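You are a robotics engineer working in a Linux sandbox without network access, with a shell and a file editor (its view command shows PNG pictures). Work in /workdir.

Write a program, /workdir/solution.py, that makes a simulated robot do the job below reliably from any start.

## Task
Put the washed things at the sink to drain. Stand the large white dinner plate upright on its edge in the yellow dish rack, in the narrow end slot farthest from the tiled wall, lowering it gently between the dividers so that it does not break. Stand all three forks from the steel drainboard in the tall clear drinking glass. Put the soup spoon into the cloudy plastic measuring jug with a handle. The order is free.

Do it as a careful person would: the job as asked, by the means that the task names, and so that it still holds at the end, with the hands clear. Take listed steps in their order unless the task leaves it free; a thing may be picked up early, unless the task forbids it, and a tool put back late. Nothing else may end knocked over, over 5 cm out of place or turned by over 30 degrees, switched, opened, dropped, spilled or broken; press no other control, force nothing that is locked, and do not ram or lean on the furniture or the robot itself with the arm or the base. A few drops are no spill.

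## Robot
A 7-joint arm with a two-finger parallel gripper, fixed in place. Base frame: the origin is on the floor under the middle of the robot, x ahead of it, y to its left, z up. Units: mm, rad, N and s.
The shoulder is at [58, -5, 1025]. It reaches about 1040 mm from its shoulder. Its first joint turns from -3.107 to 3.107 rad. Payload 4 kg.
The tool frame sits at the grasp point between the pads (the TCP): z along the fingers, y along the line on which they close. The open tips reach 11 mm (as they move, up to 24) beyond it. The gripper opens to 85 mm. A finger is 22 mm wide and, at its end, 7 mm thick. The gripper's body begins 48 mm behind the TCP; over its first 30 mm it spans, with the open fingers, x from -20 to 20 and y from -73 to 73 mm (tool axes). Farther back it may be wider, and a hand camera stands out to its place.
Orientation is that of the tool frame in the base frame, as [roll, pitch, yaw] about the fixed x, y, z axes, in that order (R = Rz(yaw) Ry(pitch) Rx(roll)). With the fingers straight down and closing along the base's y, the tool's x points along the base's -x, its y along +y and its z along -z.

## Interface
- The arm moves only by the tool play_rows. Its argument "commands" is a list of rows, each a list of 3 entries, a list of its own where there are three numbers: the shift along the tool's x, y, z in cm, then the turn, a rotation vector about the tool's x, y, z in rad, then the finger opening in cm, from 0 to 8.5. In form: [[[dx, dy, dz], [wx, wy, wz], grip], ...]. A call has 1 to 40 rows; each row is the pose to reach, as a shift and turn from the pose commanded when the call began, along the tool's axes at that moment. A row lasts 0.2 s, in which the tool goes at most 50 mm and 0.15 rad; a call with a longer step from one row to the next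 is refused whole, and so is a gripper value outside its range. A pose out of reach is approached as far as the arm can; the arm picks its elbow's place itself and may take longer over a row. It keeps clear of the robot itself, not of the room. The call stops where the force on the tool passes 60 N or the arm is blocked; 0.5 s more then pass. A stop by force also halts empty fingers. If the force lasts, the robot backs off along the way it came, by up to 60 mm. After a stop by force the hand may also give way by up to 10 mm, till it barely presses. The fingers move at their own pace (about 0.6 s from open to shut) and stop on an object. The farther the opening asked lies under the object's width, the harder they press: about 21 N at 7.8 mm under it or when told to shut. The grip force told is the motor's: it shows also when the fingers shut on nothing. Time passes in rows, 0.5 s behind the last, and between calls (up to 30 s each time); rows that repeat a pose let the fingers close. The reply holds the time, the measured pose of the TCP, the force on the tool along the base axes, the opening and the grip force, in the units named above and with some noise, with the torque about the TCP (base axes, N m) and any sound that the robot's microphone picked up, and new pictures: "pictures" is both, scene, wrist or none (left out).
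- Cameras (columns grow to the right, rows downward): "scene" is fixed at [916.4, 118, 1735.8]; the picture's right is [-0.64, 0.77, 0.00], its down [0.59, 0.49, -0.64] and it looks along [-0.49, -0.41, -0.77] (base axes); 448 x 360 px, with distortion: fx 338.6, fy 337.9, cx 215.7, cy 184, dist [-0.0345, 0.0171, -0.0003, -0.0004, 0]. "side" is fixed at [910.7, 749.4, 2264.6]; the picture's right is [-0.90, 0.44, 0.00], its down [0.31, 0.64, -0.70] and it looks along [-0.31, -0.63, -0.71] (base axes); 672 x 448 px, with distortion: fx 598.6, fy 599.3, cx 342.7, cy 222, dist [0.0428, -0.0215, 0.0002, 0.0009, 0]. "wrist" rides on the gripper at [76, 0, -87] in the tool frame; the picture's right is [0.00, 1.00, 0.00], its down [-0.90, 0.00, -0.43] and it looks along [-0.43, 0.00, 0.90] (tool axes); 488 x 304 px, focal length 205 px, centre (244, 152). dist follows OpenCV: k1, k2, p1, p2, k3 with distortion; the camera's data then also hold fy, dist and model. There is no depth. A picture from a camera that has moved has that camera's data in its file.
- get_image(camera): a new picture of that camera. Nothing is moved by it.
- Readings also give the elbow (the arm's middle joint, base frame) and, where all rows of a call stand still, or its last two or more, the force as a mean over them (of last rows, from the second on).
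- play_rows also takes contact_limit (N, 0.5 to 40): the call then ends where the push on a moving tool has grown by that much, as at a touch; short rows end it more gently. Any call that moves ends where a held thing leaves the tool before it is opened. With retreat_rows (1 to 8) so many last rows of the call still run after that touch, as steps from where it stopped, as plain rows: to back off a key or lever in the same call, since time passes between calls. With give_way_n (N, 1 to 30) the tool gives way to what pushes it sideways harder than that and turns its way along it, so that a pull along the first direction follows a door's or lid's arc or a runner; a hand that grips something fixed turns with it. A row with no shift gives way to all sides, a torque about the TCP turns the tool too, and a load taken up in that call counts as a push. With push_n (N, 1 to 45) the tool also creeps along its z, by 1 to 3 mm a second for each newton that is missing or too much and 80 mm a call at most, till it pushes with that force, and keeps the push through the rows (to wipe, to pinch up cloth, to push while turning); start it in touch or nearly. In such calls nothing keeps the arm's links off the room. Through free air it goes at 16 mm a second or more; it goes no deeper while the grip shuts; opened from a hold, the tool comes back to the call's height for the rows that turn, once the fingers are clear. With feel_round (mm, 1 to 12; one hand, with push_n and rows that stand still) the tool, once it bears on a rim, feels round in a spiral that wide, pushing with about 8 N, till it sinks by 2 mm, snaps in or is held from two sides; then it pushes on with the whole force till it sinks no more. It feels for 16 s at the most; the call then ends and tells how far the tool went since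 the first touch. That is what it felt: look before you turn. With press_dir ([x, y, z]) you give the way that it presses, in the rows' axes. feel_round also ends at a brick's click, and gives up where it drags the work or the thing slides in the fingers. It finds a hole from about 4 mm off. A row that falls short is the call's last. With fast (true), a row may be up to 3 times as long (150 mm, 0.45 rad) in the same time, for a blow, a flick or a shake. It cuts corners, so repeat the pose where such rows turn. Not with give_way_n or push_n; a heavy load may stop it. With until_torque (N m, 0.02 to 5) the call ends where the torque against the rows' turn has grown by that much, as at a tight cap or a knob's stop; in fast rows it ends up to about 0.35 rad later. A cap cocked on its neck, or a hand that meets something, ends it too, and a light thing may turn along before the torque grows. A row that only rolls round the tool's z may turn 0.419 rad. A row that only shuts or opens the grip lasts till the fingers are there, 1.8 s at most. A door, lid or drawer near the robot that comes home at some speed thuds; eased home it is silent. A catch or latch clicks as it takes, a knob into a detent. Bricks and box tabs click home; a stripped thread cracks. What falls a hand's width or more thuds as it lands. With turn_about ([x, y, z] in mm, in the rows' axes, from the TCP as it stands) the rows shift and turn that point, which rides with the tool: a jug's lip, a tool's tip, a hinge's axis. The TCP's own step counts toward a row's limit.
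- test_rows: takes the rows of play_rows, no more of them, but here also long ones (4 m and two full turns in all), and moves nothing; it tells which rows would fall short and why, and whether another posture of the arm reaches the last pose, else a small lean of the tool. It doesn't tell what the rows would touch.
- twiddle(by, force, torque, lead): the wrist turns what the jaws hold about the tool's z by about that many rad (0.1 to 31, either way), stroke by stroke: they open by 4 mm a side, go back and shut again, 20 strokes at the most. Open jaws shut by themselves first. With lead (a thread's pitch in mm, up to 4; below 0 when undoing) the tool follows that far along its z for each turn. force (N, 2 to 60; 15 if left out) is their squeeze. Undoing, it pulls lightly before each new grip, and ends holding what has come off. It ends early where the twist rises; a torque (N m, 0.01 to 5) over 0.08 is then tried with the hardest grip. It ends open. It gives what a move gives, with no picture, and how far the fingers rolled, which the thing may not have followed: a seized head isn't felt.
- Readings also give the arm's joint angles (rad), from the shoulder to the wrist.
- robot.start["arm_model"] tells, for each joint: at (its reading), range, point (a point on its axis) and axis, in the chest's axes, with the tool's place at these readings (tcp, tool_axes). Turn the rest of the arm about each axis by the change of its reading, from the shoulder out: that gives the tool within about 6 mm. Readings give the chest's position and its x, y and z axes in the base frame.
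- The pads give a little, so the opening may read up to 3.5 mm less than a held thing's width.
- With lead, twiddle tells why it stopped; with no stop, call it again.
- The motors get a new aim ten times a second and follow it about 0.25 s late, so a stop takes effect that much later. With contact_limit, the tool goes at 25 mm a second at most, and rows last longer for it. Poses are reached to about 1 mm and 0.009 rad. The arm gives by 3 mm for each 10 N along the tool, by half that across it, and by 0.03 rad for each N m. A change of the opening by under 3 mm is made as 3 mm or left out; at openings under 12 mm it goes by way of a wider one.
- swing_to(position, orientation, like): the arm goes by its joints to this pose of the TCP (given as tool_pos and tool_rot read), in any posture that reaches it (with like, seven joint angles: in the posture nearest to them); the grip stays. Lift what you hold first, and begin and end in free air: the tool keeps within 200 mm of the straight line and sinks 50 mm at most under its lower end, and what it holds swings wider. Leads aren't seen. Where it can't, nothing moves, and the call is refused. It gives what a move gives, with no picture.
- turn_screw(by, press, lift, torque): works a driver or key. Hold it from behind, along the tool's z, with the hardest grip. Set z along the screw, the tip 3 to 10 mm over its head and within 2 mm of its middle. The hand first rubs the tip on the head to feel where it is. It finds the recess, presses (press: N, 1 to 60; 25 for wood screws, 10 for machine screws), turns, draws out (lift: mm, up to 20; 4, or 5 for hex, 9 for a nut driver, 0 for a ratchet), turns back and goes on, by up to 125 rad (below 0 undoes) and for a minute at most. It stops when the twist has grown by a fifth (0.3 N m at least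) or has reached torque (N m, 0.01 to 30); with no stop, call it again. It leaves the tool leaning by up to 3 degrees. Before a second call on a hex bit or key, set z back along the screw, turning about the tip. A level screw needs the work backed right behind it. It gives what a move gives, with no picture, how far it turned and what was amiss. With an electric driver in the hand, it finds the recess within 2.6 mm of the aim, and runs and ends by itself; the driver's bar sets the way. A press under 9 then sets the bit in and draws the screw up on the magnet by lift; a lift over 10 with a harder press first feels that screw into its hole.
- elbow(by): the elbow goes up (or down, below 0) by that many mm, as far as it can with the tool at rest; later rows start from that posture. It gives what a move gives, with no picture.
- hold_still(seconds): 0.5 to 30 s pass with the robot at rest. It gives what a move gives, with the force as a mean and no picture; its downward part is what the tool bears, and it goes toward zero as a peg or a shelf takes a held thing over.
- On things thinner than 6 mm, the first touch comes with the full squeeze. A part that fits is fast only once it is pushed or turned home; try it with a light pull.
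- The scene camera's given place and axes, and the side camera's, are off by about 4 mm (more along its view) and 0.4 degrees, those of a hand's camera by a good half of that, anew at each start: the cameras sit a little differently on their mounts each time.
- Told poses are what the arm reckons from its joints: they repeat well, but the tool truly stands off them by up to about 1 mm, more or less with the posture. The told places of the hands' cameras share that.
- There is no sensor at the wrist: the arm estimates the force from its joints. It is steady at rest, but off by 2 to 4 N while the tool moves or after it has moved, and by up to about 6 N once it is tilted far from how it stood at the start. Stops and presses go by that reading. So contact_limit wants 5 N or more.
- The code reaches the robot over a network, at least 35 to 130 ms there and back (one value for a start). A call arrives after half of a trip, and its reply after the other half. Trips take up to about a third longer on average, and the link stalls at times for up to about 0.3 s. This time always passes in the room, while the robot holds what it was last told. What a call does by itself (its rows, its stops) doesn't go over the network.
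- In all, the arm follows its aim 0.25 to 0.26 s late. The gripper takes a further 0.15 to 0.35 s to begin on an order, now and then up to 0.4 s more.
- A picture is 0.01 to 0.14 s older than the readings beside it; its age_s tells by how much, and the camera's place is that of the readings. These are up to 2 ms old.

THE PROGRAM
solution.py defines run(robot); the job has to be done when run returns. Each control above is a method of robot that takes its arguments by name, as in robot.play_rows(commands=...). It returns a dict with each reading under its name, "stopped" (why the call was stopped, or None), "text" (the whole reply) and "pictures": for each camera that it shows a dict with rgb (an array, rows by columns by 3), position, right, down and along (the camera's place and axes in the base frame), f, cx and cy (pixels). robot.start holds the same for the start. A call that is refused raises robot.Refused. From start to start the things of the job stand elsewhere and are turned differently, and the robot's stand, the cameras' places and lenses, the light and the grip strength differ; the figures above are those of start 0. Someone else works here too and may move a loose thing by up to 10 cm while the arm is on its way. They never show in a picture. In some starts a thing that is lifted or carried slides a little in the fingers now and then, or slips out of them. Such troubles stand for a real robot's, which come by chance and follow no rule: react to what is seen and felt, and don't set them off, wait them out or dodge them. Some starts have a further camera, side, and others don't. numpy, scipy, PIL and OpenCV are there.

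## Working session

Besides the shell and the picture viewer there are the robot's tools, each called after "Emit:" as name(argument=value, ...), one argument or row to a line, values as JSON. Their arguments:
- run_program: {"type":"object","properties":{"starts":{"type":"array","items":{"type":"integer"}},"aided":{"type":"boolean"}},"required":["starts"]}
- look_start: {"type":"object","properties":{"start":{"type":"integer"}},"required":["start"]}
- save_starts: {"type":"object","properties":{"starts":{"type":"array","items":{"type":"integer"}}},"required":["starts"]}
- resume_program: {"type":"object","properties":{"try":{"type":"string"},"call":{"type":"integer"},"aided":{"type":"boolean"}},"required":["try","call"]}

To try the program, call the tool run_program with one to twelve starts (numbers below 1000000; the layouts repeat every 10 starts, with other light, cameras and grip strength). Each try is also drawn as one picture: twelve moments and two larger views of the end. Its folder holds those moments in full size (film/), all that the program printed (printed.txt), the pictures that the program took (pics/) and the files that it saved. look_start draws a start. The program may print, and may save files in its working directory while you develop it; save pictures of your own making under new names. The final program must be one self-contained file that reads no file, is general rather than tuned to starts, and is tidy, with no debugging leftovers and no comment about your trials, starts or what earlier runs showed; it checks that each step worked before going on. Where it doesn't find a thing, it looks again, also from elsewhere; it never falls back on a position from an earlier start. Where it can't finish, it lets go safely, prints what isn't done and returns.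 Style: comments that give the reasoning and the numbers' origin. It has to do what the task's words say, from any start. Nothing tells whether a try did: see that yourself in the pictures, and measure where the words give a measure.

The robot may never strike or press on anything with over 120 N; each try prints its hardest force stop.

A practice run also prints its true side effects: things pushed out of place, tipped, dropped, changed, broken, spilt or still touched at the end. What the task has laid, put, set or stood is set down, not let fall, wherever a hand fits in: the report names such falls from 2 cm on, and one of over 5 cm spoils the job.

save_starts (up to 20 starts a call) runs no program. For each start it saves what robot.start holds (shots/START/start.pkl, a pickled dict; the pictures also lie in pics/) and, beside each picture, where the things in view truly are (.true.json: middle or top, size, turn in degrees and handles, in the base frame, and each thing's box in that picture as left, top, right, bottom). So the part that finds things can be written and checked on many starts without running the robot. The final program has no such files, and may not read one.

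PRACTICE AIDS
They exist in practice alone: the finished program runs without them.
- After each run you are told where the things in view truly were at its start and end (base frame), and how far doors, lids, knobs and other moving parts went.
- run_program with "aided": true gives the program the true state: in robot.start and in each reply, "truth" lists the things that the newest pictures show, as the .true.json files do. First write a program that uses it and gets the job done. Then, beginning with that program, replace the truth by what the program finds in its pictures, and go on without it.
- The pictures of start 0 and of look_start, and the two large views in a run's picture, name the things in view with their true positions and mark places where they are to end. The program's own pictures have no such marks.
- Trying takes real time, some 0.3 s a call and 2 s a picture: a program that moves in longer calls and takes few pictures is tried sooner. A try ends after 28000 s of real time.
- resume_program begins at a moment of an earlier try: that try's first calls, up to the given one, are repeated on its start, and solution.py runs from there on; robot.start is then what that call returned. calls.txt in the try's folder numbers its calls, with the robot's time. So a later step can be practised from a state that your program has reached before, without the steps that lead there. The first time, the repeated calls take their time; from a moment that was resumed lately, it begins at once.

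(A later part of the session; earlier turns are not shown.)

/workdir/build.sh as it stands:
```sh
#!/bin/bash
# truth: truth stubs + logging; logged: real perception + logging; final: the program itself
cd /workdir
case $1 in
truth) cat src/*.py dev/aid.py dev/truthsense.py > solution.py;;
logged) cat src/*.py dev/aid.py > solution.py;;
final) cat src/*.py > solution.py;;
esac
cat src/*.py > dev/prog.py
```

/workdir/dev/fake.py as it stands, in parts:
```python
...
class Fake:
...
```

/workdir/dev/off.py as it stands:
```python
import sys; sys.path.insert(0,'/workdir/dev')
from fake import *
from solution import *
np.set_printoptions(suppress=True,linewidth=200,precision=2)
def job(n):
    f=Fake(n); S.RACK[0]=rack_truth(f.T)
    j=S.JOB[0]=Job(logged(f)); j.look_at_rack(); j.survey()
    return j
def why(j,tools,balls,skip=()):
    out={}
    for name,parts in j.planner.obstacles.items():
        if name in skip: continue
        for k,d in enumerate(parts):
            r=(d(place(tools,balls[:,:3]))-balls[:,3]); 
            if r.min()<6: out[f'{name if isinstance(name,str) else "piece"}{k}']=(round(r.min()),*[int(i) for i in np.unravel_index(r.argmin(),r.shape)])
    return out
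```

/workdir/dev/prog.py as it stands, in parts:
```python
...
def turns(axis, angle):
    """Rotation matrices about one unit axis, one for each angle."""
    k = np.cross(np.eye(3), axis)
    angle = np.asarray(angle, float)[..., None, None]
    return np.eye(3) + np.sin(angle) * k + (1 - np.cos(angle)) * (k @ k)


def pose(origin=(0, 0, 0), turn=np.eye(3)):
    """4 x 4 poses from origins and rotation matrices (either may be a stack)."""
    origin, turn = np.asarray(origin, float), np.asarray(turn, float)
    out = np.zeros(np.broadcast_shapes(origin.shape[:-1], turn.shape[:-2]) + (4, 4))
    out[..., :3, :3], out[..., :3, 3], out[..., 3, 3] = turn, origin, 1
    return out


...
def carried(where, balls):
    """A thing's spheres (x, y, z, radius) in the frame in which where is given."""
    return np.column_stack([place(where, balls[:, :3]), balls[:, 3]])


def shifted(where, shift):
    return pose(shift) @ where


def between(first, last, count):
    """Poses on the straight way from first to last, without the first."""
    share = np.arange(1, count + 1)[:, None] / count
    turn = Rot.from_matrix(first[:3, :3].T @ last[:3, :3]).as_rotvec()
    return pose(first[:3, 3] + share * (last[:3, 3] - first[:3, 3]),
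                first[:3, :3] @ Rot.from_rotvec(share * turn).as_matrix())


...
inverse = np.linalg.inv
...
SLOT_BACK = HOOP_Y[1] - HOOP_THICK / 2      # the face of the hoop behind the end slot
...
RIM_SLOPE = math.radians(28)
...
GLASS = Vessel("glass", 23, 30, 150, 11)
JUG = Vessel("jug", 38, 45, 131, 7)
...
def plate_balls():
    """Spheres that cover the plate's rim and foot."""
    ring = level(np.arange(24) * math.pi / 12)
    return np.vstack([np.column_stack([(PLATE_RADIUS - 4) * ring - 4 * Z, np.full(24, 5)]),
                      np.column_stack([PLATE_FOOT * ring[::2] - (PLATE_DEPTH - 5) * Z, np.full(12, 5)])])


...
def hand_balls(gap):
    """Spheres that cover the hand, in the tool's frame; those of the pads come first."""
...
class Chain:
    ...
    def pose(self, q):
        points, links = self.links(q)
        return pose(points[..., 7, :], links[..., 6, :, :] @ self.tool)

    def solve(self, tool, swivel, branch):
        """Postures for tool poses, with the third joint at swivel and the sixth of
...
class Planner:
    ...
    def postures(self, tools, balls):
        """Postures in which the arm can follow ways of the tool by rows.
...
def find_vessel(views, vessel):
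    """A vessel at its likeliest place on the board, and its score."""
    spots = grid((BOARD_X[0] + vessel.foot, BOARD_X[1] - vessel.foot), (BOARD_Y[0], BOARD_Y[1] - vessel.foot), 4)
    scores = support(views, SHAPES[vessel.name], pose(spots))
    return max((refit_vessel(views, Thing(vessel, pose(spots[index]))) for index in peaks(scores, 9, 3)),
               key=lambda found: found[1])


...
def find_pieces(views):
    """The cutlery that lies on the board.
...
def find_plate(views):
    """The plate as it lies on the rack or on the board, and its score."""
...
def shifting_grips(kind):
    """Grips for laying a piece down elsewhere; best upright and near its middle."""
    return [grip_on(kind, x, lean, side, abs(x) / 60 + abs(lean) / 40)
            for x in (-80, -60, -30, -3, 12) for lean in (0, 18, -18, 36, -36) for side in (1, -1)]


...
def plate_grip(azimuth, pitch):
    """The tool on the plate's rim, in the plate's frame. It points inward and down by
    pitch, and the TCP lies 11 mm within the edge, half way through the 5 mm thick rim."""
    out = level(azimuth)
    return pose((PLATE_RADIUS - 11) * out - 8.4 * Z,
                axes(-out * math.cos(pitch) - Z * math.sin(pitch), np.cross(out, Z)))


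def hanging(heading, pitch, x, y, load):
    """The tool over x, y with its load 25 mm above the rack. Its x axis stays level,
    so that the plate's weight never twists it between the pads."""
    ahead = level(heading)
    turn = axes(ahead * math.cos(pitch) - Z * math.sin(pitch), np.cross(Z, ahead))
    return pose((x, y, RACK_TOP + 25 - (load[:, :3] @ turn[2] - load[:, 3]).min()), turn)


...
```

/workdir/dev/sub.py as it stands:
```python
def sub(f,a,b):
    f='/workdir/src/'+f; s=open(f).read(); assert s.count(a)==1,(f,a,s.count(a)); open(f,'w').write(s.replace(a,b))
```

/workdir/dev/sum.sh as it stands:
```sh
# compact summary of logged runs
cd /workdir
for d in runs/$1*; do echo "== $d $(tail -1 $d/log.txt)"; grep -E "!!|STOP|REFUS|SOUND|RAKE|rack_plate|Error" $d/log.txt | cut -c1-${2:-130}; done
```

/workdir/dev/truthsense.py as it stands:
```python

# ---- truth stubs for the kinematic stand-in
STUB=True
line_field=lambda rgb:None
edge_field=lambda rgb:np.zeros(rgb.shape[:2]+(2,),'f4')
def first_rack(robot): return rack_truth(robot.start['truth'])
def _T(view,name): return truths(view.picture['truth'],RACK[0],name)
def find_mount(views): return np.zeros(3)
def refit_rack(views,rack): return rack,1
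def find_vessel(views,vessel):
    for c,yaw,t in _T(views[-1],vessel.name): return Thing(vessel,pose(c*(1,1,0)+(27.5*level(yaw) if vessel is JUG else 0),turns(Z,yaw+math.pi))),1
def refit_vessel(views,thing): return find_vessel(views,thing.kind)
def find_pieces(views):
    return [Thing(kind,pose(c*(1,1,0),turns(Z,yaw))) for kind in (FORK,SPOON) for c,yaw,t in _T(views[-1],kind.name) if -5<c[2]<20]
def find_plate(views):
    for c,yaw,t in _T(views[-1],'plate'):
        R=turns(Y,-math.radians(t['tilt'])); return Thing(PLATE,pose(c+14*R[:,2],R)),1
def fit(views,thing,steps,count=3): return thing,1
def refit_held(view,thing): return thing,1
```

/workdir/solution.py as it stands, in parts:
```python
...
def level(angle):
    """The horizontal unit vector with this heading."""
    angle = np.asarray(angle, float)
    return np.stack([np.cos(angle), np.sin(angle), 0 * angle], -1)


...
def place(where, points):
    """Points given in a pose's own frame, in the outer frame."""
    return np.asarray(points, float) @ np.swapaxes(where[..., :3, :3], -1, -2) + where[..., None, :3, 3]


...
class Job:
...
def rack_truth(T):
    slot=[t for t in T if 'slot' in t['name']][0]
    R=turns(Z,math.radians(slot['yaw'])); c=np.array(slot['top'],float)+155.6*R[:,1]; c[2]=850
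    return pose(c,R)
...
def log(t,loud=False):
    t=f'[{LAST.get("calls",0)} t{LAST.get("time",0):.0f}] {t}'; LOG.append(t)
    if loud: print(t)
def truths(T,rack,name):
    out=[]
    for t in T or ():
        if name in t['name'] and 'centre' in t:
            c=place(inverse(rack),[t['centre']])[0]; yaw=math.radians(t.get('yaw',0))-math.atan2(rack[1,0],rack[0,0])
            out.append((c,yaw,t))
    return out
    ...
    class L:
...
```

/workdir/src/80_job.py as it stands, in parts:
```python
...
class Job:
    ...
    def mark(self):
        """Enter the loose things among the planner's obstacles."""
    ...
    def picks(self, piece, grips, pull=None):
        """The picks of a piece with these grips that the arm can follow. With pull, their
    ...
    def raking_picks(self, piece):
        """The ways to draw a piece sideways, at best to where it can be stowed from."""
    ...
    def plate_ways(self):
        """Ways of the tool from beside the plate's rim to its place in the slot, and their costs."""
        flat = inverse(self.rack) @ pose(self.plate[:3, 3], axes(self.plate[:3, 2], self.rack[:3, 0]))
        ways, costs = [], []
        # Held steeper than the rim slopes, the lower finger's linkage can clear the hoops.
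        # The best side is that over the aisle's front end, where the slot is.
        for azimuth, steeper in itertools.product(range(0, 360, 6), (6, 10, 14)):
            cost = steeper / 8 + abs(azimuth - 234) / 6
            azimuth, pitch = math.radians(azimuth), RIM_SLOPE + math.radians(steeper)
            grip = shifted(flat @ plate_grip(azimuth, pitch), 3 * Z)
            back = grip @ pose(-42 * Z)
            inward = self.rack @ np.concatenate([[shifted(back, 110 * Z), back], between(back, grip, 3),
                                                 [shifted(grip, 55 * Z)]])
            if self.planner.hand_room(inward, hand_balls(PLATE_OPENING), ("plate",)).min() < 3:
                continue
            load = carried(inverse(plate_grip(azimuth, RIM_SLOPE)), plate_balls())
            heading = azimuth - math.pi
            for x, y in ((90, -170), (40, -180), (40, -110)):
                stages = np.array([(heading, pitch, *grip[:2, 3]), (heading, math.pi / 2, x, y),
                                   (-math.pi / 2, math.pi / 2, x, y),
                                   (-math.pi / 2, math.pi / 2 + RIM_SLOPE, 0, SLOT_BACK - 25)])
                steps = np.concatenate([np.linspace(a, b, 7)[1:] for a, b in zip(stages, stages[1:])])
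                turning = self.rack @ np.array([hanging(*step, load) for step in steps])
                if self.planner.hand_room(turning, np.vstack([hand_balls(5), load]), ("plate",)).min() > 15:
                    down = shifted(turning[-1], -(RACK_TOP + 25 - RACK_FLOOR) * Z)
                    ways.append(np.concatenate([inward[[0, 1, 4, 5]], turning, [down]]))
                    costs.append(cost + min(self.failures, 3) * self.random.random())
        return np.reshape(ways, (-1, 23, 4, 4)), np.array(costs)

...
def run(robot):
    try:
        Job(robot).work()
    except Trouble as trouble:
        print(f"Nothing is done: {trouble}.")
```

```bash
cd /workdir && cat > t.py <<'E'
import sys; sys.path.insert(0,'/workdir/dev')
from off import *
j=job(3); j.pieces=[]; j.stowed={GLASS:3,JUG:1}
print(j.planner.chain.low,j.planner.chain.high)
j.plate=pose((142,-28,112),turns(Y,-0.08)); j.mark()
pl=j.planner
for az in range(150,360,15):
  out=[]
  for st in (6,14,22):
    a,pitch=math.radians(az),RIM_SLOPE+math.radians(st)
    grip=shifted(j.plate@plate_grip(a,pitch),3*Z); back=grip@pose(-42*Z)
    inward=np.concatenate([[shifted(back,110*Z),back],between(back,grip,3),[shifted(grip,55*Z)]])
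    w=why(j,inward,hand_balls(22),('plate',))
    q,sp=pl.chain.solve(inward[None,None],pl.SWIVEL[:,None],pl.BRANCH[:,None])
    load=carried(inverse(plate_grip(a,RIM_SLOPE)),plate_balls()); h=a-math.pi; n=[]
    for x,y in ((90,-170),(40,-180),(40,-110)):
        stages=np.array([(h,pitch,*grip[:2,3]),(h,math.pi/2,x,y),(-math.pi/2,math.pi/2,x,y),(-math.pi/2,math.pi/2+RIM_SLOPE,0,SLOT_BACK-25)])
        steps=np.concatenate([np.linspace(a_,b,7)[1:] for a_,b in zip(stages,stages[1:])])
        t=np.array([hanging(*s,load) for s in steps]); way=np.concatenate([inward[[0,1,4,5]],t,[shifted(t[-1],-114*Z)]])
        n.append([len(pl.postures(way[None,:k],hand_balls(22))[0]) for k in (10,16,23)])
    out.append(({k:v[0] for k,v in w.items()},int((sp.min(-1)>.06).sum()),len(pl.postures(inward[None],hand_balls(22))[0]),n[0],n[2]))
  print(az,*out)
E
python t.py
```

```text
[-3.05 -2.2  -3.05  0.03 -3.05 -2.04 -3.05] [3.05 2.2  3.05 2.53 3.05 2.04 3.05]
150 ({'tap2': -42, 'tap3': -68, 'rack4': -3}, 0, 0, [0, 0, 0], [0, 0, 0]) ({'tap2': -39, 'tap3': -55, 'rack4': -3}, 0, 0, [0, 0, 0], [0, 0, 0]) ({'tap2': -33, 'tap3': -40, 'rack4': -1}, 0, 0, [0, 0, 0], [0, 0, 0])
165 ({'tap3': 2, 'rack4': -7}, 0, 0, [0, 0, 0], [0, 0, 0]) ({'tap3': 6, 'rack4': 5}, 0, 0, [0, 0, 0], [0, 0, 0]) ({}, 0, 0, [0, 0, 0], [0, 0, 0])
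180 ({'rack4': -8}, 0, 0, [0, 0, 0], [0, 0, 0]) ({'rack4': 4}, 0, 0, [0, 0, 0], [0, 0, 0]) ({}, 0, 0, [0, 0, 0], [0, 0, 0])
195 ({'rack4': -9}, 6, 6, [4, 4, 3], [3, 3, 3]) ({'rack4': 4}, 8, 8, [5, 5, 4], [4, 4, 4]) ({}, 8, 8, [6, 5, 4], [4, 4, 4])
210 ({'rack4': -5}, 10, 10, [6, 6, 5], [5, 5, 5]) ({'rack4': -4}, 11, 11, [7, 6, 5], [5, 5, 5]) ({'rack4': -1}, 12, 12, [8, 7, 6], [7, 7, 7])
225 ({'rack0': 5, 'rack4': -1}, 12, 12, [7, 7, 6], [6, 6, 6]) ({'rack4': 4}, 12, 12, [7, 7, 6], [6, 6, 6]) ({'rack4': 6}, 13, 13, [8, 8, 7], [7, 7, 7])
240 ({'rack0': -14, 'rack4': -2}, 15, 15, [8, 8, 7], [7, 7, 7]) ({'rack0': -4, 'rack4': -5}, 14, 14, [8, 8, 7], [7, 7, 7]) ({'rack4': -5}, 13, 13, [8, 8, 7], [7, 7, 7])
255 ({'rack0': -12, 'rack4': -2}, 2, 0, [0, 0, 0], [0, 0, 0]) ({'rack0': -6, 'rack4': -3}, 9, 9, [5, 5, 5], [5, 5, 5]) ({'rack4': -3}, 6, 5, [4, 4, 4], [5, 5, 5])
270 ({'rack0': -8, 'rack4': 0}, 0, 0, [0, 0, 0], [0, 0, 0]) ({'rack0': 1, 'rack4': 0}, 0, 0, [0, 0, 0], [0, 0, 0]) ({'rack4': 3}, 1, 0, [0, 0, 0], [0, 0, 0])
285 ({'rack0': -9, 'rack3': 3, 'rack4': 6, 'handles in glass0': -7}, 0, 0, [0, 0, 0], [0, 0, 0]) ({'rack0': 3, 'handles in glass0': -4}, 0, 0, [0, 0, 0], [0, 0, 0]) ({'handles in glass0': 4}, 0, 0, [0, 0, 0], [0, 0, 0])
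300 ({'rack0': 4, 'rack3': -10, 'glass0': -2, 'handles in glass0': -40}, 0, 0, [0, 0, 0], [0, 0, 0]) ({'rack3': -5, 'glass0': 0, 'handles in glass0': -29}, 0, 0, [0, 0, 0], [0, 0, 0]) ({'rack3': 0, 'handles in glass0': -18}, 3, 0, [0, 0, 0], [0, 0, 0])
315 ({'rack3': -8, 'glass0': -27, 'handles in glass0': -53}, 14, 14, [0, 0, 0], [1, 0, 0]) ({'rack3': -8, 'glass0': -18, 'handles in glass0': -41}, 9, 9, [0, 0, 0], [1, 0, 0]) ({'rack3': -7, 'glass0': -5, 'handles in glass0': -30}, 6, 5, [0, 0, 0], [1, 0, 0])
330 ({'rack3': 0, 'handles in jug0': 0, 'glass0': 0, 'handles in glass0': -45}, 15, 15, [1, 0, 0], [2, 0, 0]) ({'rack3': 3, 'handles in jug0': -4, 'handles in glass0': -33}, 16, 16, [2, 1, 0], [2, 0, 0]) ({'rack3': 2, 'handles in jug0': -3, 'handles in glass0': -22}, 13, 13, [3, 1, 0], [2, 0, 0])
345 ({'jug0': 5, 'handles in jug0': -26, 'handles in glass0': -26}, 11, 11, [1, 0, 0], [1, 0, 0]) ({'jug0': 5, 'handles in jug0': -18, 'handles in glass0': -24}, 14, 14, [3, 0, 0], [2, 0, 0]) ({'rack3': 3, 'jug0': 5, 'handles in jug0': -16, 'handles in glass0': -17}, 13, 13, [3, 0, 0], [2, 0, 0])
```

```bash
cd /workdir && python - <<'E'
import sys; sys.path.insert(0,'/workdir/dev')
from sub import sub
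sub('80_job.py',"itertools.product(range(0, 360, 6), (6, 10, 14))","itertools.product(range(0, 360, 6), (6, 10, 14, 19, 25))")
E
./build.sh truth; export OMP_NUM_THREADS=1; time (python dev/plates.py 3 > /tmp/p3.txt & python dev/plates.py 0 > /tmp/p0.txt; wait); cat /tmp/p3.txt /tmp/p0.txt; grep -h azimuth runs/01[13]*/log.txt
```

```text
stand [ 240. -501.  175.]
72	   .   	   .   	204-276	197-273	271-289	   .   	   .   
39	   .   	204-312	204-312	197-304	283-289	 -- 11 	   .   
5	210-330	210-330	198-276	192-267	 --  4 	 -- 11 	 --  0 
-28	222-282	222-270	198-270	192-227	 -- 23 	 --  8 	 --  0 
-61	204-204	198-228	198-228	186-226	195-200	 --  8 	 --  0 
-95	   .   	210-216	192-216	186-215	180-206	 --  7 	   .   
-128	   .   	   .   	191-257	185-255	180-249	   .   	   .   
stand [ 289. -602.  175.]
72	   .   	   .   	222-282	215-304	211-291	   .   	   .   
39	   .   	228-312	216-312	215-304	221-291	220-295	   .   
5	  0-330	222-330	216-300	209-304	206-289	230-304	286-304
-28	 12-318	222-318	210-270	203-304	216-289	215-318	293-319
-61	  6-  6	228-228	210-228	203-304	200-326	195-324	293-319
-95	   .   	210-330	204-216	203-215	206-325	293-323	   .   
-128	   .   	   .   	203-337	197-328	192-331	   .   	   .   
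[318 t773]   azimuth 227 gap 7.2
[294 t678]   azimuth 227 gap 8.1
[327 t767]   azimuth 227 gap 5.2
[275 t668]   azimuth 227 gap 8.0
[327 t823]   azimuth 227 gap 7.1
[261 t626]   azimuth 227 gap 5.7
[458 t1088]   azimuth 227 gap 8.0
[596 t1499]   azimuth 227 gap 7.7
real	1m17.374s
user	2m12.159s
sys	0m3.353s
```

```bash
cd /workdir && python - <<'E'
import sys; sys.path.insert(0,'/workdir/dev')
from sub import sub
sub('80_job.py',"cost = steeper / 8 + abs","cost = steeper / 5 + abs")
E
./build.sh truth; mkdir -p /tmp/mc && cp solution.py /tmp/mc/solution.py
cat > dev/mc.py <<'E'
"""random layouts on the kinematic stand-in; uses /tmp/mc/solution.py"""
import sys,os,io,contextlib,signal
sys.path.insert(0,'/tmp/mc'); import solution as S
sys.path.insert(0,'/workdir/dev'); from fake import *
from solution import *
def layout(seed):
    os.chdir('/workdir'); r=np.random.default_rng(seed); f=Fake(int(r.integers(10))); rack=rack_truth(f.T); used=[]; text=[]
    for name in ('glass','jug','fork','spoon'):
        for t in [t for t in f.T if name in t['name'] and 'centre' in t]:
            while True:
                lo,hi={'glass':((280,-215),(420,60)),'jug':((285,-20),(570,260))}.get(name,((330,-225),(640,200)))
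                c=np.append(r.uniform(lo,hi),0); yaw=r.uniform(-math.pi,math.pi); d=level(yaw)
                pts={'glass':[(c,32)],'jug':[(c+27*d,46),(c-45*d,20)]}.get(name) or [(c+s*d,14) for s in np.linspace(-86,86,9)]
                if all(235<p[0]-a and p[0]+a<680 and -245<p[1]-a and p[1]+a<310 and all(np.linalg.norm(p-o)>a+b+15 for o,b in used) for p,a in pts): break
            used+=pts; z=t['centre'][2]; t['centre']=place(rack,[c])[0].tolist(); t['centre'][2]=z; t['yaw']=math.degrees(yaw)-135
            text.append(f'{name} {c[:2].round()} {math.degrees(yaw):.0f}')
    return f,'; '.join(text)
if __name__=='__main__':
  def alarm(*a): raise TimeoutError
  signal.signal(signal.SIGALRM,alarm); keep=dict(vars(S)); km=dict(vars(Job))
  for seed in range(int(sys.argv[1]),int(sys.argv[2])):
    pid=os.fork()
    if pid: os.waitpid(pid,0); continue
    f,text=layout(seed); os.makedirs(f'/tmp/mc/{seed}',exist_ok=True); os.chdir(f'/tmp/mc/{seed}'); out=io.StringIO(); signal.alarm(300)
    with contextlib.redirect_stdout(out): S.run(f)
    os.remove('shots.pkl'); L=open('log.txt').read(); o=out.getvalue()
    print(seed,'OK' if 'All done' in o else 'FAIL','rakes',L.count('] RAKE'),'lay',L.count('LAY_DOWN'),'troubles',o.count('Trouble'),o.splitlines()[-1].split()[-1],'' if 'All done' in o else text+' '+str({l[:70] for l in o.splitlines() if 'RAKED' not in l}),flush=True)
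    os._exit(0)
E
export OMP_NUM_THREADS=1 OPENBLAS_NUM_THREADS=1; nohup nice python dev/mc.py 0 80 > /tmp/mc/out.txt 2>&1 &
sleep 100; cat /tmp/mc/out.txt; ./build.sh logged
```

```text
0 OK rakes 0 lay 3 troubles 0 41 
```

Emit:
run_program(
  starts=[66,67,68,65,69],
  aided=true,
)

```text
start 66: the program ran to its end; ended at 693 s after 288 calls; force stops 0; side effects: none; picture: runs/014_start66/film.png
truly, at the start (base frame, mm): dinner plate middle [594.0, -212.0, 945.0], turned -135.0 degrees; dish rack's front slot top [580.0, -45.0, 861.0], turned -135.0 degrees; fork middle [307.0, -555.0, 857.0], turned -136.0 degrees; tall glass middle [331.0, -231.0, 925.0], turned -6.0 degrees; fork middle [309.0, -448.0, 857.0], turned -135.0 degrees; fork middle [263.0, -402.0, 857.0], turned -135.0 degrees; soup spoon middle [218.0, -354.0, 857.0], turned -135.0 degrees; measuring jug middle [490.0, -543.0, 915.0], turned 57.0 degrees
truly, at the end (base frame, mm): dinner plate middle [591.0, -62.0, 975.0], turned 55.0 degrees; dish rack's front slot top [580.0, -45.0, 861.0], turned -135.0 degrees; fork middle [325.0, -233.0, 956.0], turned -168.0 degrees; tall glass middle [331.0, -231.0, 925.0], turned -6.0 degrees; fork middle [346.0, -229.0, 956.0], turned -163.0 degrees; fork middle [337.0, -230.0, 955.0], turned -168.0 degrees; soup spoon middle [527.0, -523.0, 943.0], turned 170.0 degrees; measuring jug middle [491.0, -543.0, 915.0], turned 57.0 degrees; dish rack middle [691.0, -155.0, 900.0], turned -135.0 degrees; spray gun lever middle [898.0, -187.0, 1258.0], turned to -0.0 degrees (shut 0.0, open 11.0); spray hose middle [797.0, -149.0, 1506.0]; spray gun middle [932.0, -180.0, 1282.0], turned -135.0 degrees
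truly, parts that move: spray gun lever turns from 0 (shut) to 11 (open) degrees: -0 at the start, -0 to -0 on the way, -0 at the end; mixer tap lever turns from 0 (shut) to 48 (open) degrees: 0 at the start, 0 to 0 on the way, 0 at the end; hood casing slides from 0 (shut) to 420 (open) mm: -0 at the start, -0 to -0 on the way, -0 at the end; dishwasher hood turns from 0 (shut) to 56 (open) degrees: -0 at the start, -0 to -0 on the way, -0 at the end
Trouble: the fork is no longer where it was.
All done.
[288 t693] END pictures 74 cpu 119

start 67: the program ran to its end; ended at 566 s after 251 calls; force stops 0; side effects: none; picture: runs/014_start67/film.png
truly, at the start (base frame, mm): dinner plate middle [558.0, -248.0, 945.0], turned -135.0 degrees; dish rack's front slot top [545.0, -80.0, 861.0], turned -135.0 degrees; fork middle [335.0, -629.0, 857.0], turned -66.0 degrees; tall glass middle [352.0, -343.0, 925.0], turned 9.0 degrees; fork middle [428.0, -440.0, 857.0], turned 76.0 degrees; fork middle [227.0, -437.0, 857.0], turned -135.0 degrees; soup spoon middle [183.0, -390.0, 857.0], turned -135.0 degrees; measuring jug middle [534.0, -557.0, 915.0], turned -153.0 degrees; hood casing middle [-98.0, -788.0, 1208.0], slid to -0.0 (shut 0.0, open 420.0)
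truly, at the end (base frame, mm): dinner plate middle [556.0, -97.0, 975.0], turned 55.0 degrees; dish rack's front slot top [545.0, -81.0, 861.0], turned -135.0 degrees; fork middle [349.0, -358.0, 956.0], turned 76.0 degrees; tall glass middle [352.0, -343.0, 925.0], turned 8.0 degrees; fork middle [349.0, -350.0, 956.0], turned 76.0 degrees; fork middle [352.0, -340.0, 956.0], turned 76.0 degrees; soup spoon middle [524.0, -574.0, 938.0], turned 161.0 degrees; measuring jug middle [534.0, -558.0, 915.0], turned -153.0 degrees; dish rack middle [655.0, -191.0, 900.0], turned -135.0 degrees; spray gun lever middle [863.0, -222.0, 1258.0], turned to -0.0 degrees (shut 0.0, open 11.0); spray hose middle [762.0, -184.0, 1506.0]; spray gun middle [897.0, -215.0, 1282.0], turned -135.0 degrees
truly, parts that move: hood casing slides from 0 (shut) to 420 (open) mm: -0 at the start, -0 to -0 on the way, -0 at the end; spray gun lever turns from 0 (shut) to 11 (open) degrees: -0 at the start, -0 to -0 on the way, -0 at the end; mixer tap lever turns from 0 (shut) to 48 (open) degrees: 0 at the start, 0 to 0 on the way, 0 at the end; dishwasher hood turns from 0 (shut) to 56 (open) degrees: -0 at the start, -0 to -0 on the way, -0 at the end
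All done.
[251 t566] END pictures 61 cpu 97

start 68: the program ran to its end; ended at 858 s after 337 calls; force stops 0; side effects: none; picture: runs/014_start68/film.png
truly, at the start (base frame, mm): dinner plate middle [558.0, -248.0, 945.0], turned -135.0 degrees; dish rack's front slot top [545.0, -80.0, 861.0], turned -135.0 degrees; fork middle [345.0, -707.0, 857.0], turned 83.0 degrees; tall glass middle [289.0, -273.0, 925.0], turned 167.0 degrees; fork middle [398.0, -417.0, 857.0], turned 43.0 degrees; fork middle [293.0, -439.0, 857.0], turned 54.0 degrees; soup spoon middle [183.0, -390.0, 857.0], turned -135.0 degrees; measuring jug middle [520.0, -599.0, 915.0], turned 156.0 degrees; dish rack middle [655.0, -191.0, 900.0], turned -135.0 degrees
truly, at the end (base frame, mm): dinner plate middle [551.0, -101.0, 975.0], turned 55.0 degrees; dish rack's front slot top [545.0, -81.0, 861.0], turned -135.0 degrees; fork middle [286.0, -275.0, 956.0], turned -178.0 degrees; tall glass middle [289.0, -274.0, 925.0], turned 169.0 degrees; fork middle [296.0, -276.0, 956.0], turned -178.0 degrees; fork middle [304.0, -274.0, 956.0], turned -177.0 degrees; soup spoon middle [517.0, -602.0, 944.0], turned 147.0 degrees; measuring jug middle [520.0, -598.0, 915.0], turned 156.0 degrees; dish rack middle [655.0, -191.0, 900.0], turned -135.0 degrees; spray gun lever middle [863.0, -222.0, 1258.0], turned to -0.0 degrees (shut 0.0, open 11.0); spray hose middle [762.0, -184.0, 1506.0]; spray gun middle [897.0, -215.0, 1282.0], turned -135.0 degrees
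truly, parts that move: hood casing slides from 0 (shut) to 420 (open) mm: -0 at the start, -0 to -0 on the way, -0 at the end; dishwasher hood turns from 0 (shut) to 56 (open) degrees: -0 at the start, -0 to -0 on the way, -0 at the end; spray gun lever turns from 0 (shut) to 11 (open) degrees: -0 at the start, -0 to -0 on the way, -0 at the end; mixer tap lever turns from 0 (shut) to 48 (open) degrees: 0 at the start, 0 to 0 on the way, 0 at the end
Trouble: the fork is no longer where it was.
All done.
[337 t858] END pictures 76 cpu 138

start 65: the program ran to its end; ended at 854 s after 361 calls; force stops 0; side effects: none; picture: runs/014_start65/film.png
truly, at the start (base frame, mm): dinner plate middle [523.0, -283.0, 945.0], turned -135.0 degrees; dish rack's front slot top [510.0, -116.0, 861.0], turned -135.0 degrees; fork middle [284.0, -565.0, 857.0], turned -135.0 degrees; tall glass middle [329.0, -395.0, 925.0], turned -160.0 degrees; fork middle [238.0, -519.0, 857.0], turned -135.0 degrees; fork middle [73.0, -576.0, 857.0], turned 154.0 degrees; soup spoon middle [148.0, -425.0, 857.0], turned -135.0 degrees; measuring jug middle [305.0, -699.0, 915.0], turned 72.0 degrees
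truly, at the end (base frame, mm): dinner plate middle [517.0, -135.0, 975.0], turned 55.0 degrees; dish rack's front slot top [510.0, -116.0, 861.0], turned -135.0 degrees; fork middle [345.0, -395.0, 956.0], turned 179.0 degrees; tall glass middle [329.0, -395.0, 925.0], turned -160.0 degrees; fork middle [336.0, -392.0, 956.0], turned -179.0 degrees; fork middle [327.0, -394.0, 956.0], turned -178.0 degrees; soup spoon middle [329.0, -690.0, 944.0], turned 141.0 degrees; measuring jug middle [305.0, -699.0, 915.0], turned 72.0 degrees; dish rack middle [620.0, -226.0, 900.0], turned -135.0 degrees; spray gun lever middle [828.0, -257.0, 1258.0], turned to -0.0 degrees (shut 0.0, open 11.0); spray hose middle [727.0, -220.0, 1506.0]; spray gun middle [861.0, -251.0, 1282.0], turned -135.0 degrees
truly, parts that move: spray gun lever turns from 0 (shut) to 11 (open) degrees: -0 at the start, -0 to -0 on the way, -0 at the end; mixer tap lever turns from 0 (shut) to 48 (open) degrees: 0 at the start, 0 to 0 on the way, 0 at the end; dishwasher hood turns from 0 (shut) to 56 (open) degrees: -0 at the start, -0 to -0 on the way, -0 at the end; hood casing slides from 0 (shut) to 420 (open) mm: -0 at the start, -0 to -0 on the way, -0 at the end
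Trouble: the fork has slipped out of the fingers.
Trouble: the fork is no longer where it was.
All done.
[361 t854] END pictures 98 cpu 156

start 69: the program ran to its end; ended at 1014 s after 399 calls; force stops 0; side effects: none; picture: runs/014_start69/film.png
truly, at the start (base frame, mm): dinner plate middle [558.0, -248.0, 945.0], turned -135.0 degrees; dish rack's front slot top [545.0, -80.0, 861.0], turned -135.0 degrees; fork middle [347.0, -757.0, 857.0], turned -35.0 degrees; tall glass middle [369.0, -344.0, 925.0], turned -34.0 degrees; fork middle [482.0, -549.0, 857.0], turned 9.0 degrees; fork middle [202.0, -460.0, 857.0], turned -126.0 degrees; soup spoon middle [183.0, -390.0, 857.0], turned -135.0 degrees; measuring jug middle [303.0, -523.0, 915.0], turned 44.0 degrees
truly, at the end (base frame, mm): dinner plate middle [550.0, -102.0, 975.0], turned 55.0 degrees; dish rack's front slot top [545.0, -80.0, 861.0], turned -135.0 degrees; fork middle [376.0, -339.0, 955.0], turned -179.0 degrees; tall glass middle [369.0, -343.0, 925.0], turned -34.0 degrees; fork middle [365.0, -342.0, 956.0], turned -178.0 degrees; fork middle [385.0, -344.0, 956.0], turned 172.0 degrees; soup spoon middle [338.0, -519.0, 944.0], turned 137.0 degrees; measuring jug middle [303.0, -523.0, 915.0], turned 44.0 degrees; dish rack middle [655.0, -191.0, 900.0], turned -135.0 degrees; spray gun lever middle [863.0, -222.0, 1258.0], turned to -0.0 degrees (shut 0.0, open 11.0); spray hose middle [762.0, -184.0, 1506.0]; spray gun middle [897.0, -215.0, 1282.0], turned -135.0 degrees
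truly, parts that move: spray gun lever turns from 0 (shut) to 11 (open) degrees: -0 at the start, -0 to -0 on the way, -0 at the end; mixer tap lever turns from 0 (shut) to 48 (open) degrees: 0 at the start, 0 to 0 on the way, 0 at the end; dishwasher hood turns from 0 (shut) to 56 (open) degrees: -0 at the start, -0 to -0 on the way, -0 at the end; hood casing slides from 0 (shut) to 420 (open) mm: -0 at the start, -0 to -0 on the way, -0 at the end
All done.
[399 t1014] END pictures 100 cpu 459
```

```bash
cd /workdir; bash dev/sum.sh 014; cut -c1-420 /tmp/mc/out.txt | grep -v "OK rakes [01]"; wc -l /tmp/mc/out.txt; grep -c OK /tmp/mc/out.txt
```

```text
== runs/014_start65 [361 t854] END pictures 98 cpu 156
[71 t168] take STOP stopped in row 10: the held thing left the tool; t F [1.8, -0.4, -1.0] z 120.7 gap 0.0
[71 t168] !! take: the fork has slipped out of the fingers
[145 t350] !! take: the fork is no longer where it was
[211 t508] RAKE fork [ 636. -141.] -71deg at x 3 lean 28 cost 7.4
[361 t854]   rack_plate  0.65 plate [  10. -139.  127.] err [-0.3 -2.   2. ] tilt 77
== runs/014_start66 [288 t693] END pictures 74 cpu 119
[64 t148] !! take: the fork is no longer where it was
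[288 t693]   rack_plate  0.69 plate [  -3. -137.  125.] err [ 2.8 -1.7 -0.1] tilt 76
== runs/014_start67 [251 t566] END pictures 61 cpu 97
[251 t566]   rack_plate  0.67 plate [   2. -137.  125.] err [-0.9 -0.2  0.4] tilt 76
== runs/014_start68 [337 t858] END pictures 76 cpu 138
[50 t128] !! take: the fork is no longer where it was
[115 t297] stow/enter REFUSED it found no way there; nothing moved [-0.58 -0.2  -0.78  1.95  0.83  1.38 -2.83] [-1.43 -0.19 -0.26 
[337 t858]   rack_plate  0.66 plate [   8. -141.  125.] err [-2.5 -0.1  0.4] tilt 77
== runs/014_start69 [399 t1014] END pictures 100 cpu 459
[93 t208] RAKE fork [373. 130.] 144deg at x 3 lean 12 cost 2.3
[132 t320] RAKE fork [616. 179.] 100deg at x 3 lean 42 cost 4.4
[237 t610] RAKE fork [411. 186.] 153deg at x 3 lean 28 cost 2.8
[399 t1014]   rack_plate  0.67 plate [   9. -137.  124.] err [-1.  -0.3 -1.1] tilt 77
1 FAIL rakes 0 lay 2 troubles 10 122 glass [ 413. -175.] 162; jug [374.  99.] 118; fork [457.   9.] -170; fork [574. -96.] -17; fork [480. 192.] 166; spoon [528. 117.] 167 {'[457 t537] END pictures 134 cpu 122', 'Not done: 2 of 3 forks put into the glass; 1 of 1 spoon put into the j', 'Trouble: the hand cannot get at the cutlery that is left.'}
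4 FAIL rakes 1 lay 2 troubles 10 185 glass [352.  53.] -151; jug [458.  85.] 109; fork [575. 193.] -47; fork [ 536. -168.] -1; fork [483. -12.] 165; spoon [614.   3.] 115 {'[496 t573] END pictures 146 cpu 185', 'Not done: 2 of 3 forks put into the glass; 1 of 1 spoon put into the j', 'Trouble: the hand cannot get at the cutlery that is left.'}
7 FAIL rakes 0 lay 2 troubles 10 132 glass [406.  -2.] -99; jug [371. 225.] -178; fork [ 520. -206.] -167; fork [413. 149.] 4; fork [593.  47.] 87; spoon [348. -60.] -64 {'[467 t543] END pictures 134 cpu 132', 'Not done: 2 of 3 forks put into the glass; 1 of 1 spoon put into the j', 'Trouble: the hand cannot get at the cutlery that is left.'}
8 OK rakes 2 lay 3 troubles 0 71 
9 FAIL rakes 0 lay 2 troubles 10 76 glass [320. -49.] 100; jug [489. 236.] 130; fork [ 480. -197.] -178; fork [587. 193.] 102; fork [428.  75.] -72; spoon [518. -22.] 105 {'[454 t518] END pictures 134 cpu 76', 'Not done: 2 of 3 forks put into the glass; 1 of 1 spoon put into the j', 'Trouble: the hand cannot get at the cutlery that is left.'}
10 FAIL rakes 0 lay 1 troubles 10 123 glass [309.  13.] -126; jug [431.  18.] 68; fork [586. -81.] 27; fork [564. 127.] 156; fork [ 430. -105.] 38; spoon [ 495. -219.] -173 {'Not done: 2 of 3 forks put into the glass; 1 of 1 spoon put into the j', 'Trouble: the hand cannot get at the cutlery that is left.', '[451 t502] END pictures 132 cpu 123'}
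11 FAIL rakes 0 lay 2 troubles 10 146 glass [350. -50.] -170; jug [327. 240.] -155; fork [370. 178.] 44; fork [538.  -7.] 114; fork [500. 192.] -106; spoon [ 513. -125.] 109 {'[467 t527] END pictures 134 cpu 146', 'Not done: 2 of 3 forks put into the glass; 1 of 1 spoon put into the j', 'Trouble: the hand cannot get at the cutlery that is left.'}
14 FAIL rakes 0 lay 1 troubles 10 90 glass [331. -22.] 130; jug [468. 134.] 94; fork [552. -26.] 26; fork [401.  51.] 170; fork [ 340. -160.] 134; spoon [563. 190.] 93 {'[449 t505] END pictures 132 cpu 90', 'Not done: 2 of 3 forks put into the glass; 1 of 1 spoon put into the j', 'Trouble: the hand cannot get at the cutlery that is left.'}
15 FAIL rakes 2 lay 3 troubles 10 223 glass [ 394. -120.] -164; jug [448.  21.] 79; fork [573. -71.] 32; fork [458. 145.] 149; fork [ 545. -201.] -13; spoon [620. 198.] 118 {'[547 t624] END pictures 160 cpu 223', 'Not done: 2 of 3 forks put into the glass; 1 of 1 spoon put into the j', 'Trouble: the hand cannot get at the cutlery that is left.'}
16 FAIL rakes 1 lay 10 troubles 8 295 glass [ 340. -189.] -55; jug [462. -14.] 135; fork [387.  71.] -124; fork [544. 182.] 175; fork [ 536. -155.] -38; spoon [602. -41.] -136 {'    least = np.minimum(least, (distance(points) - radii).min(-1))', '', '  File "/workdir/dev/mc.py", line 19, in alarm', 'Trouble: the hand cannot get at the cutlery that is left.', '  File "/tmp/mc/solution.py", line 285, in distance', '   
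17 FAIL rakes 1 lay 3 troubles 10 211 glass [303. -62.] -47; jug [346.  88.] -26; fork [ 386. -155.] -14; fork [506. -33.] 151; fork [441. 141.] -54; spoon [637.  15.] -95 {'[530 t612] END pictures 148 cpu 211', 'Not done: 2 of 3 forks put into the glass; 1 of 1 spoon put into the j', 'Trouble: the hand cannot get at the cutlery that is left.'}
24 FAIL rakes 1 lay 2 troubles 10 130 glass [337. -57.] 2; jug [446. 140.] 135; fork [357.  91.] 115; fork [551. -51.] 159; fork [552.  87.] -150; spoon [ 389. -112.] -107 {'[487 t551] END pictures 146 cpu 130', 'Not done: 2 of 3 forks put into the glass; 1 of 1 spoon put into the j', 'Trouble: the hand cannot get at the cutlery that is left.'}
25 OK rakes 3 lay 3 troubles 0 161 
28 FAIL rakes 22 lay 2 troubles 0 300 glass [404.  -4.] -168; jug [556. 129.] 103; fork [432. 123.] 114; fork [ 504. -143.] 131; fork [ 362. -180.] -167; spoon [566. -61.] 141 {'    least = np.minimum(least, (distance(points) - radii).min(-1))', '', '[1049 t1190] Traceback (most recent call last):', '    ease = 0 if self.stowing_picks([after]) else 2 if self.picks(after', '  File "/workdir/dev/mc.py", line 19, in ala
29 FAIL rakes 0 lay 2 troubles 10 143 glass [351. -72.] -85; jug [510. 153.] 174; fork [597.  43.] -113; fork [ 483. -109.] 94; fork [362.  13.] -3; spoon [352. 185.] 121 {'Not done: 2 of 3 forks put into the glass; 1 of 1 spoon put into the j', 'Trouble: the hand cannot get at the cutlery that is left.', '[467 t527] END pictures 134 cpu 143'}
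31 OK rakes 2 lay 4 troubles 0 116 
32 OK rakes 2 lay 3 troubles 0 262 
35 /tmp/mc/out.txt
22
```

View /workdir/runs/014_start69/film.png

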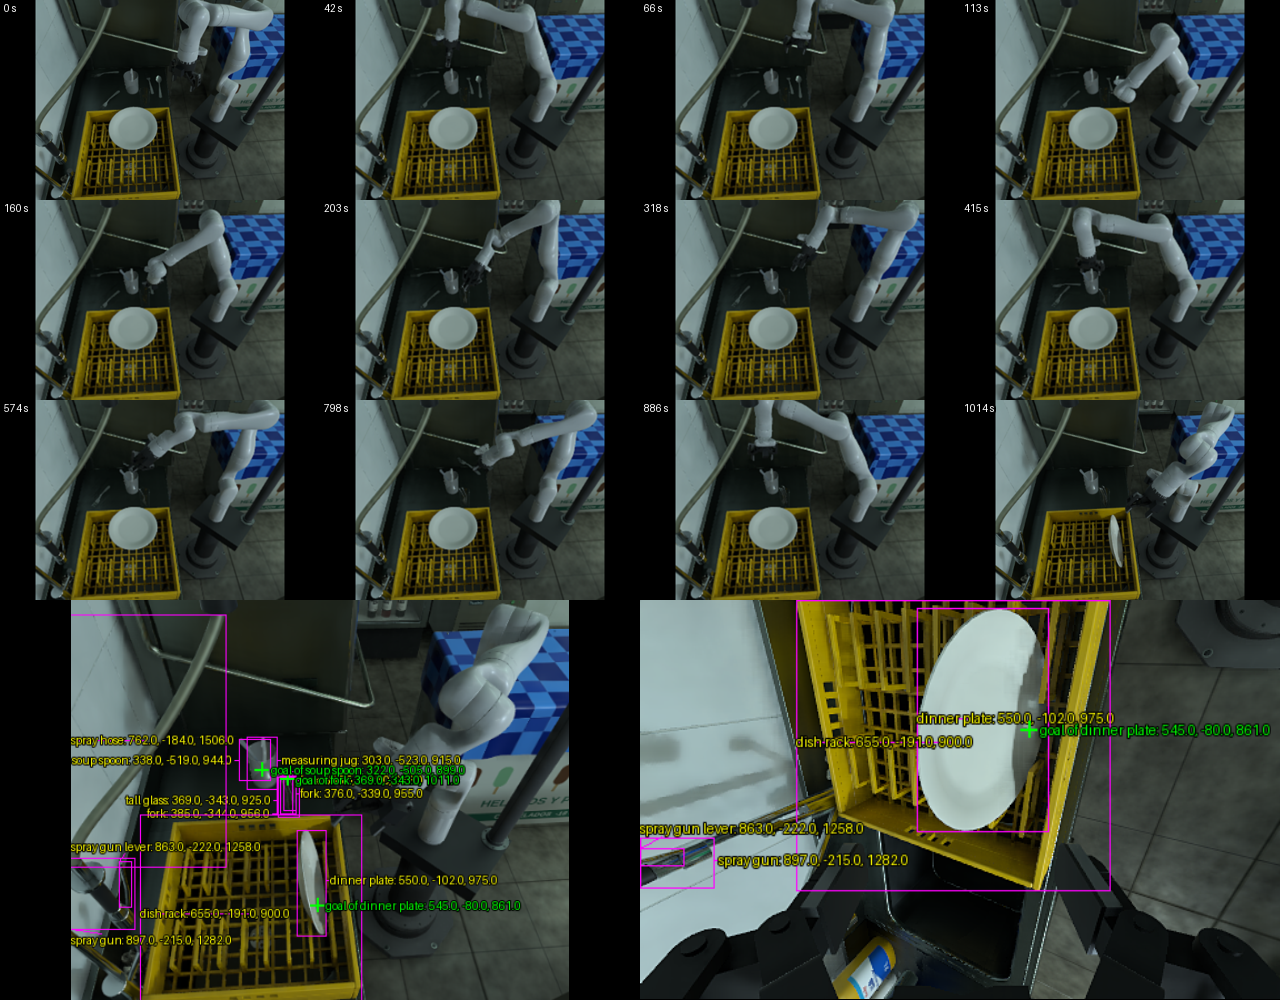

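```bash
cd /workdir && pkill -f dev/mc.py; ./build.sh truth; cp solution.py /tmp/mc/; cat > t.py <<'E'
import sys; sys.path.insert(0,'/workdir/dev')
from mc import *
def gaps(f):
    rack=rack_truth(f.T); V={}
    for n in ('glass','jug'):
        c,yaw,t=truths(f.T,rack,n)[0]; c=c*(1,1,0); V[n]=[(c,30)] if n=='glass' else [(c+27*level(yaw),45),(c-50*level(yaw),12)]
    out=[]
    for n in('fork','spoon'):
        for c,yaw,t in truths(f.T,rack,n):
            c=c*(1,1,0); sp=c+np.linspace(-90,90,19)[:,None]*level(yaw)
            out.append((c[:2].round().astype(int).tolist(),)+tuple(round(min(np.linalg.norm(sp-p,axis=1).min()-r-10 for p,r in V[v])) for v in V))
    return out
for n in range(10): print(n,gaps(Fake(n)))
for s in (1,4,7,9,10,11,14,15,16,17,24,28,29):
    f,_=layout(s); L=open(f'/tmp/mc/{s}/log.txt').read().splitlines(); last=[l for l in L if ' piece ' in l][-1]
    print(s,last.split('0.00')[1].split('err')[0],gaps(f))
E
python t.py
```

```text
0 [([552, 32], 160, 90), ([608, -65], 209, 192), ([470, -130], 75, 220), ([474, -192], 132, 278)]
1 [([511, 117], 238, 114), ([371, 18], 122, 96), ([609, -54], 288, 289), ([431, -158], 40, 348)]
2 [([420, 161], 220, 98), ([467, -100], 68, 285), ([612, -96], 274, 355), ([475, -192], 56, 382)]
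3 [([593, 71], 278, 139), ([477, -62], 134, 43), ([386, -129], 48, 78), ([480, -216], 43, 191)]
4 [([584, 68], 171, 191), ([421, 23], 45, 82), ([569, -158], 157, 353), ([353, -223], 111, 373)]
5 [([477, 2], 68, 42), ([477, -63], 26, 107), ([634, -139], 242, 115), ([474, -193], 82, 238)]
6 [([554, 12], 225, 81), ([477, -62], 119, 135), ([477, -127], 67, 200), ([474, -193], 37, 265)]
7 [([536, 83], 170, 129), ([338, 16], 58, 58), ([477, -129], 28, 240), ([474, -193], 66, 304)]
8 [([584, 146], 311, 87), ([342, -22], 140, 137), ([431, -81], 70, 196), ([474, -193], 28, 306)]
9 [([618, 182], 334, 126), ([375, 131], 180, 37), ([511, -129], 82, 68), ([474, -193], 84, 124)]
1  fork [480. 192.   7.]  [([457, 9], 134, 33), ([574, -96], 89, 132), ([480, 192], 333, 41), ([528, 117], 271, 26)]
4  fork [575. 193.   7.]  [([575, 193], 218, 93), ([536, -168], 200, 184), ([483, -12], 22, 24), ([614, 3], 186, 73)]
7  fork [413. 149.   7.]  [([520, -206], 185, 403), ([413, 149], 110, 24), ([593, 47], 144, 176), ([348, -60], 37, 151)]
9  fork [587. 193.   7.]  [([480, -197], 127, 372), ([587, 193], 286, 42), ([428, 75], 100, 65), ([518, -22], 158, 114)]
10  fork [564. 127.   7.]  [([586, -81], 199, 111), ([564, 127], 189, 71), ([430, -105], 127, 49), ([495, -219], 222, 178)]
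11  fork [370. 178.   7.]  [([370, 178], 131, 28), ([538, -7], 149, 196), ([500, 192], 159, 120), ([513, -125], 95, 269)]
14  fork [401.  51.   7.]  [([552, -26], 107, 112), ([401, 51], 45, 23), ([340, -160], 50, 242), ([563, 190], 228, 44)]
15  fork [458. 145.   7.]  [([573, -71], 62, 85), ([458, 145], 220, 31), ([545, -201], 47, 132), ([620, 198], 320, 163)]Traceback (most recent call last):
  File "/workdir/t.py", line 16, in <module>
    print(s,last.split('0.00')[1].split('err')[0],gaps(f))
            ~~~~~~~~~~~~~~~~~~^^^
IndexError: list index out of range
```

```bash
cd /workdir && python - <<'E'
s=open('dev/mc.py').read()
s=s.replace("if all(235<p[0]-a","if np.hypot(*(c-sh)[:2])<820 and all(235<p[0]-a").replace("a+b+15","a+b+(24 if b>15 or a>15 else 15)").replace("used=[]; text=[]","used=[]; text=[]; sh=place(inverse(rack),[(58,0,0)])[0]")
open('dev/mc.py','w').write(s)
E
cat > dev/access.py <<'E'
"""how can each piece of random layouts be got at, alone with the vessels?"""
import sys; sys.path.insert(0,'/workdir/dev')
from mc import *
from off import why
import time
def setup(seed):
    f,text=layout(seed); S.RACK[0]=rack_truth(f.T); j=S.JOB[0]=Job(f)
    class V: picture={'truth':f.T}
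    j.plate=find_plate([V])[0].where; j.vessels={v:find_vessel([V],v)[0].where for v in (GLASS,JUG)}
    return j,find_pieces([V])
def access(j,p,stowed,rake=True):
    j.pieces=[p]; j.stowed=dict(zip((GLASS,JUG),stowed)); j.mark()
    if j.picks(p,shifting_grips(p.kind)): return 'S'
    if not rake: return '-'
    r=j.raking_picks(p)
    return '-' if not r else 'R' if min(x.cost for x in r)<7.9 else 'r'
if __name__=='__main__':
  for seed in range(int(sys.argv[1]),int(sys.argv[2])):
    j,P=setup(seed)
    for k,p in enumerate(P):
        a=access(j,p,(1,1),False)
        if a!='S':
            t=time.process_time(); b=access(j,p,(0,0))
            print(seed,k,b,p.kind.name,p.where[:2,3].round(),round(math.degrees(math.atan2(p.where[1,0],p.where[0,0]))),'jug',j.vessels[JUG][:2,3].round(),'glass',j.vessels[GLASS][:2,3].round(),'sh',j.planner.chain.points[1][:2].round(),f'{time.process_time()-t:.0f}s',flush=True)
E
export OMP_NUM_THREADS=1 OPENBLAS_NUM_THREADS=1; time (python dev/access.py 0 50 > /tmp/a1.txt & python dev/access.py 50 100 > /tmp/a2.txt; wait); cat /tmp/a1.txt /tmp/a2.txt > /tmp/a.txt; cut -d' ' -f3 /tmp/a.txt | sort | uniq -c; grep -vE "^[0-9]+ [0-9] [SR]" /tmp/a.txt
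```

```text
Still running in the background as job /tmp/bash_jobs.1000/7aa0da47457f (pid 5712).
```

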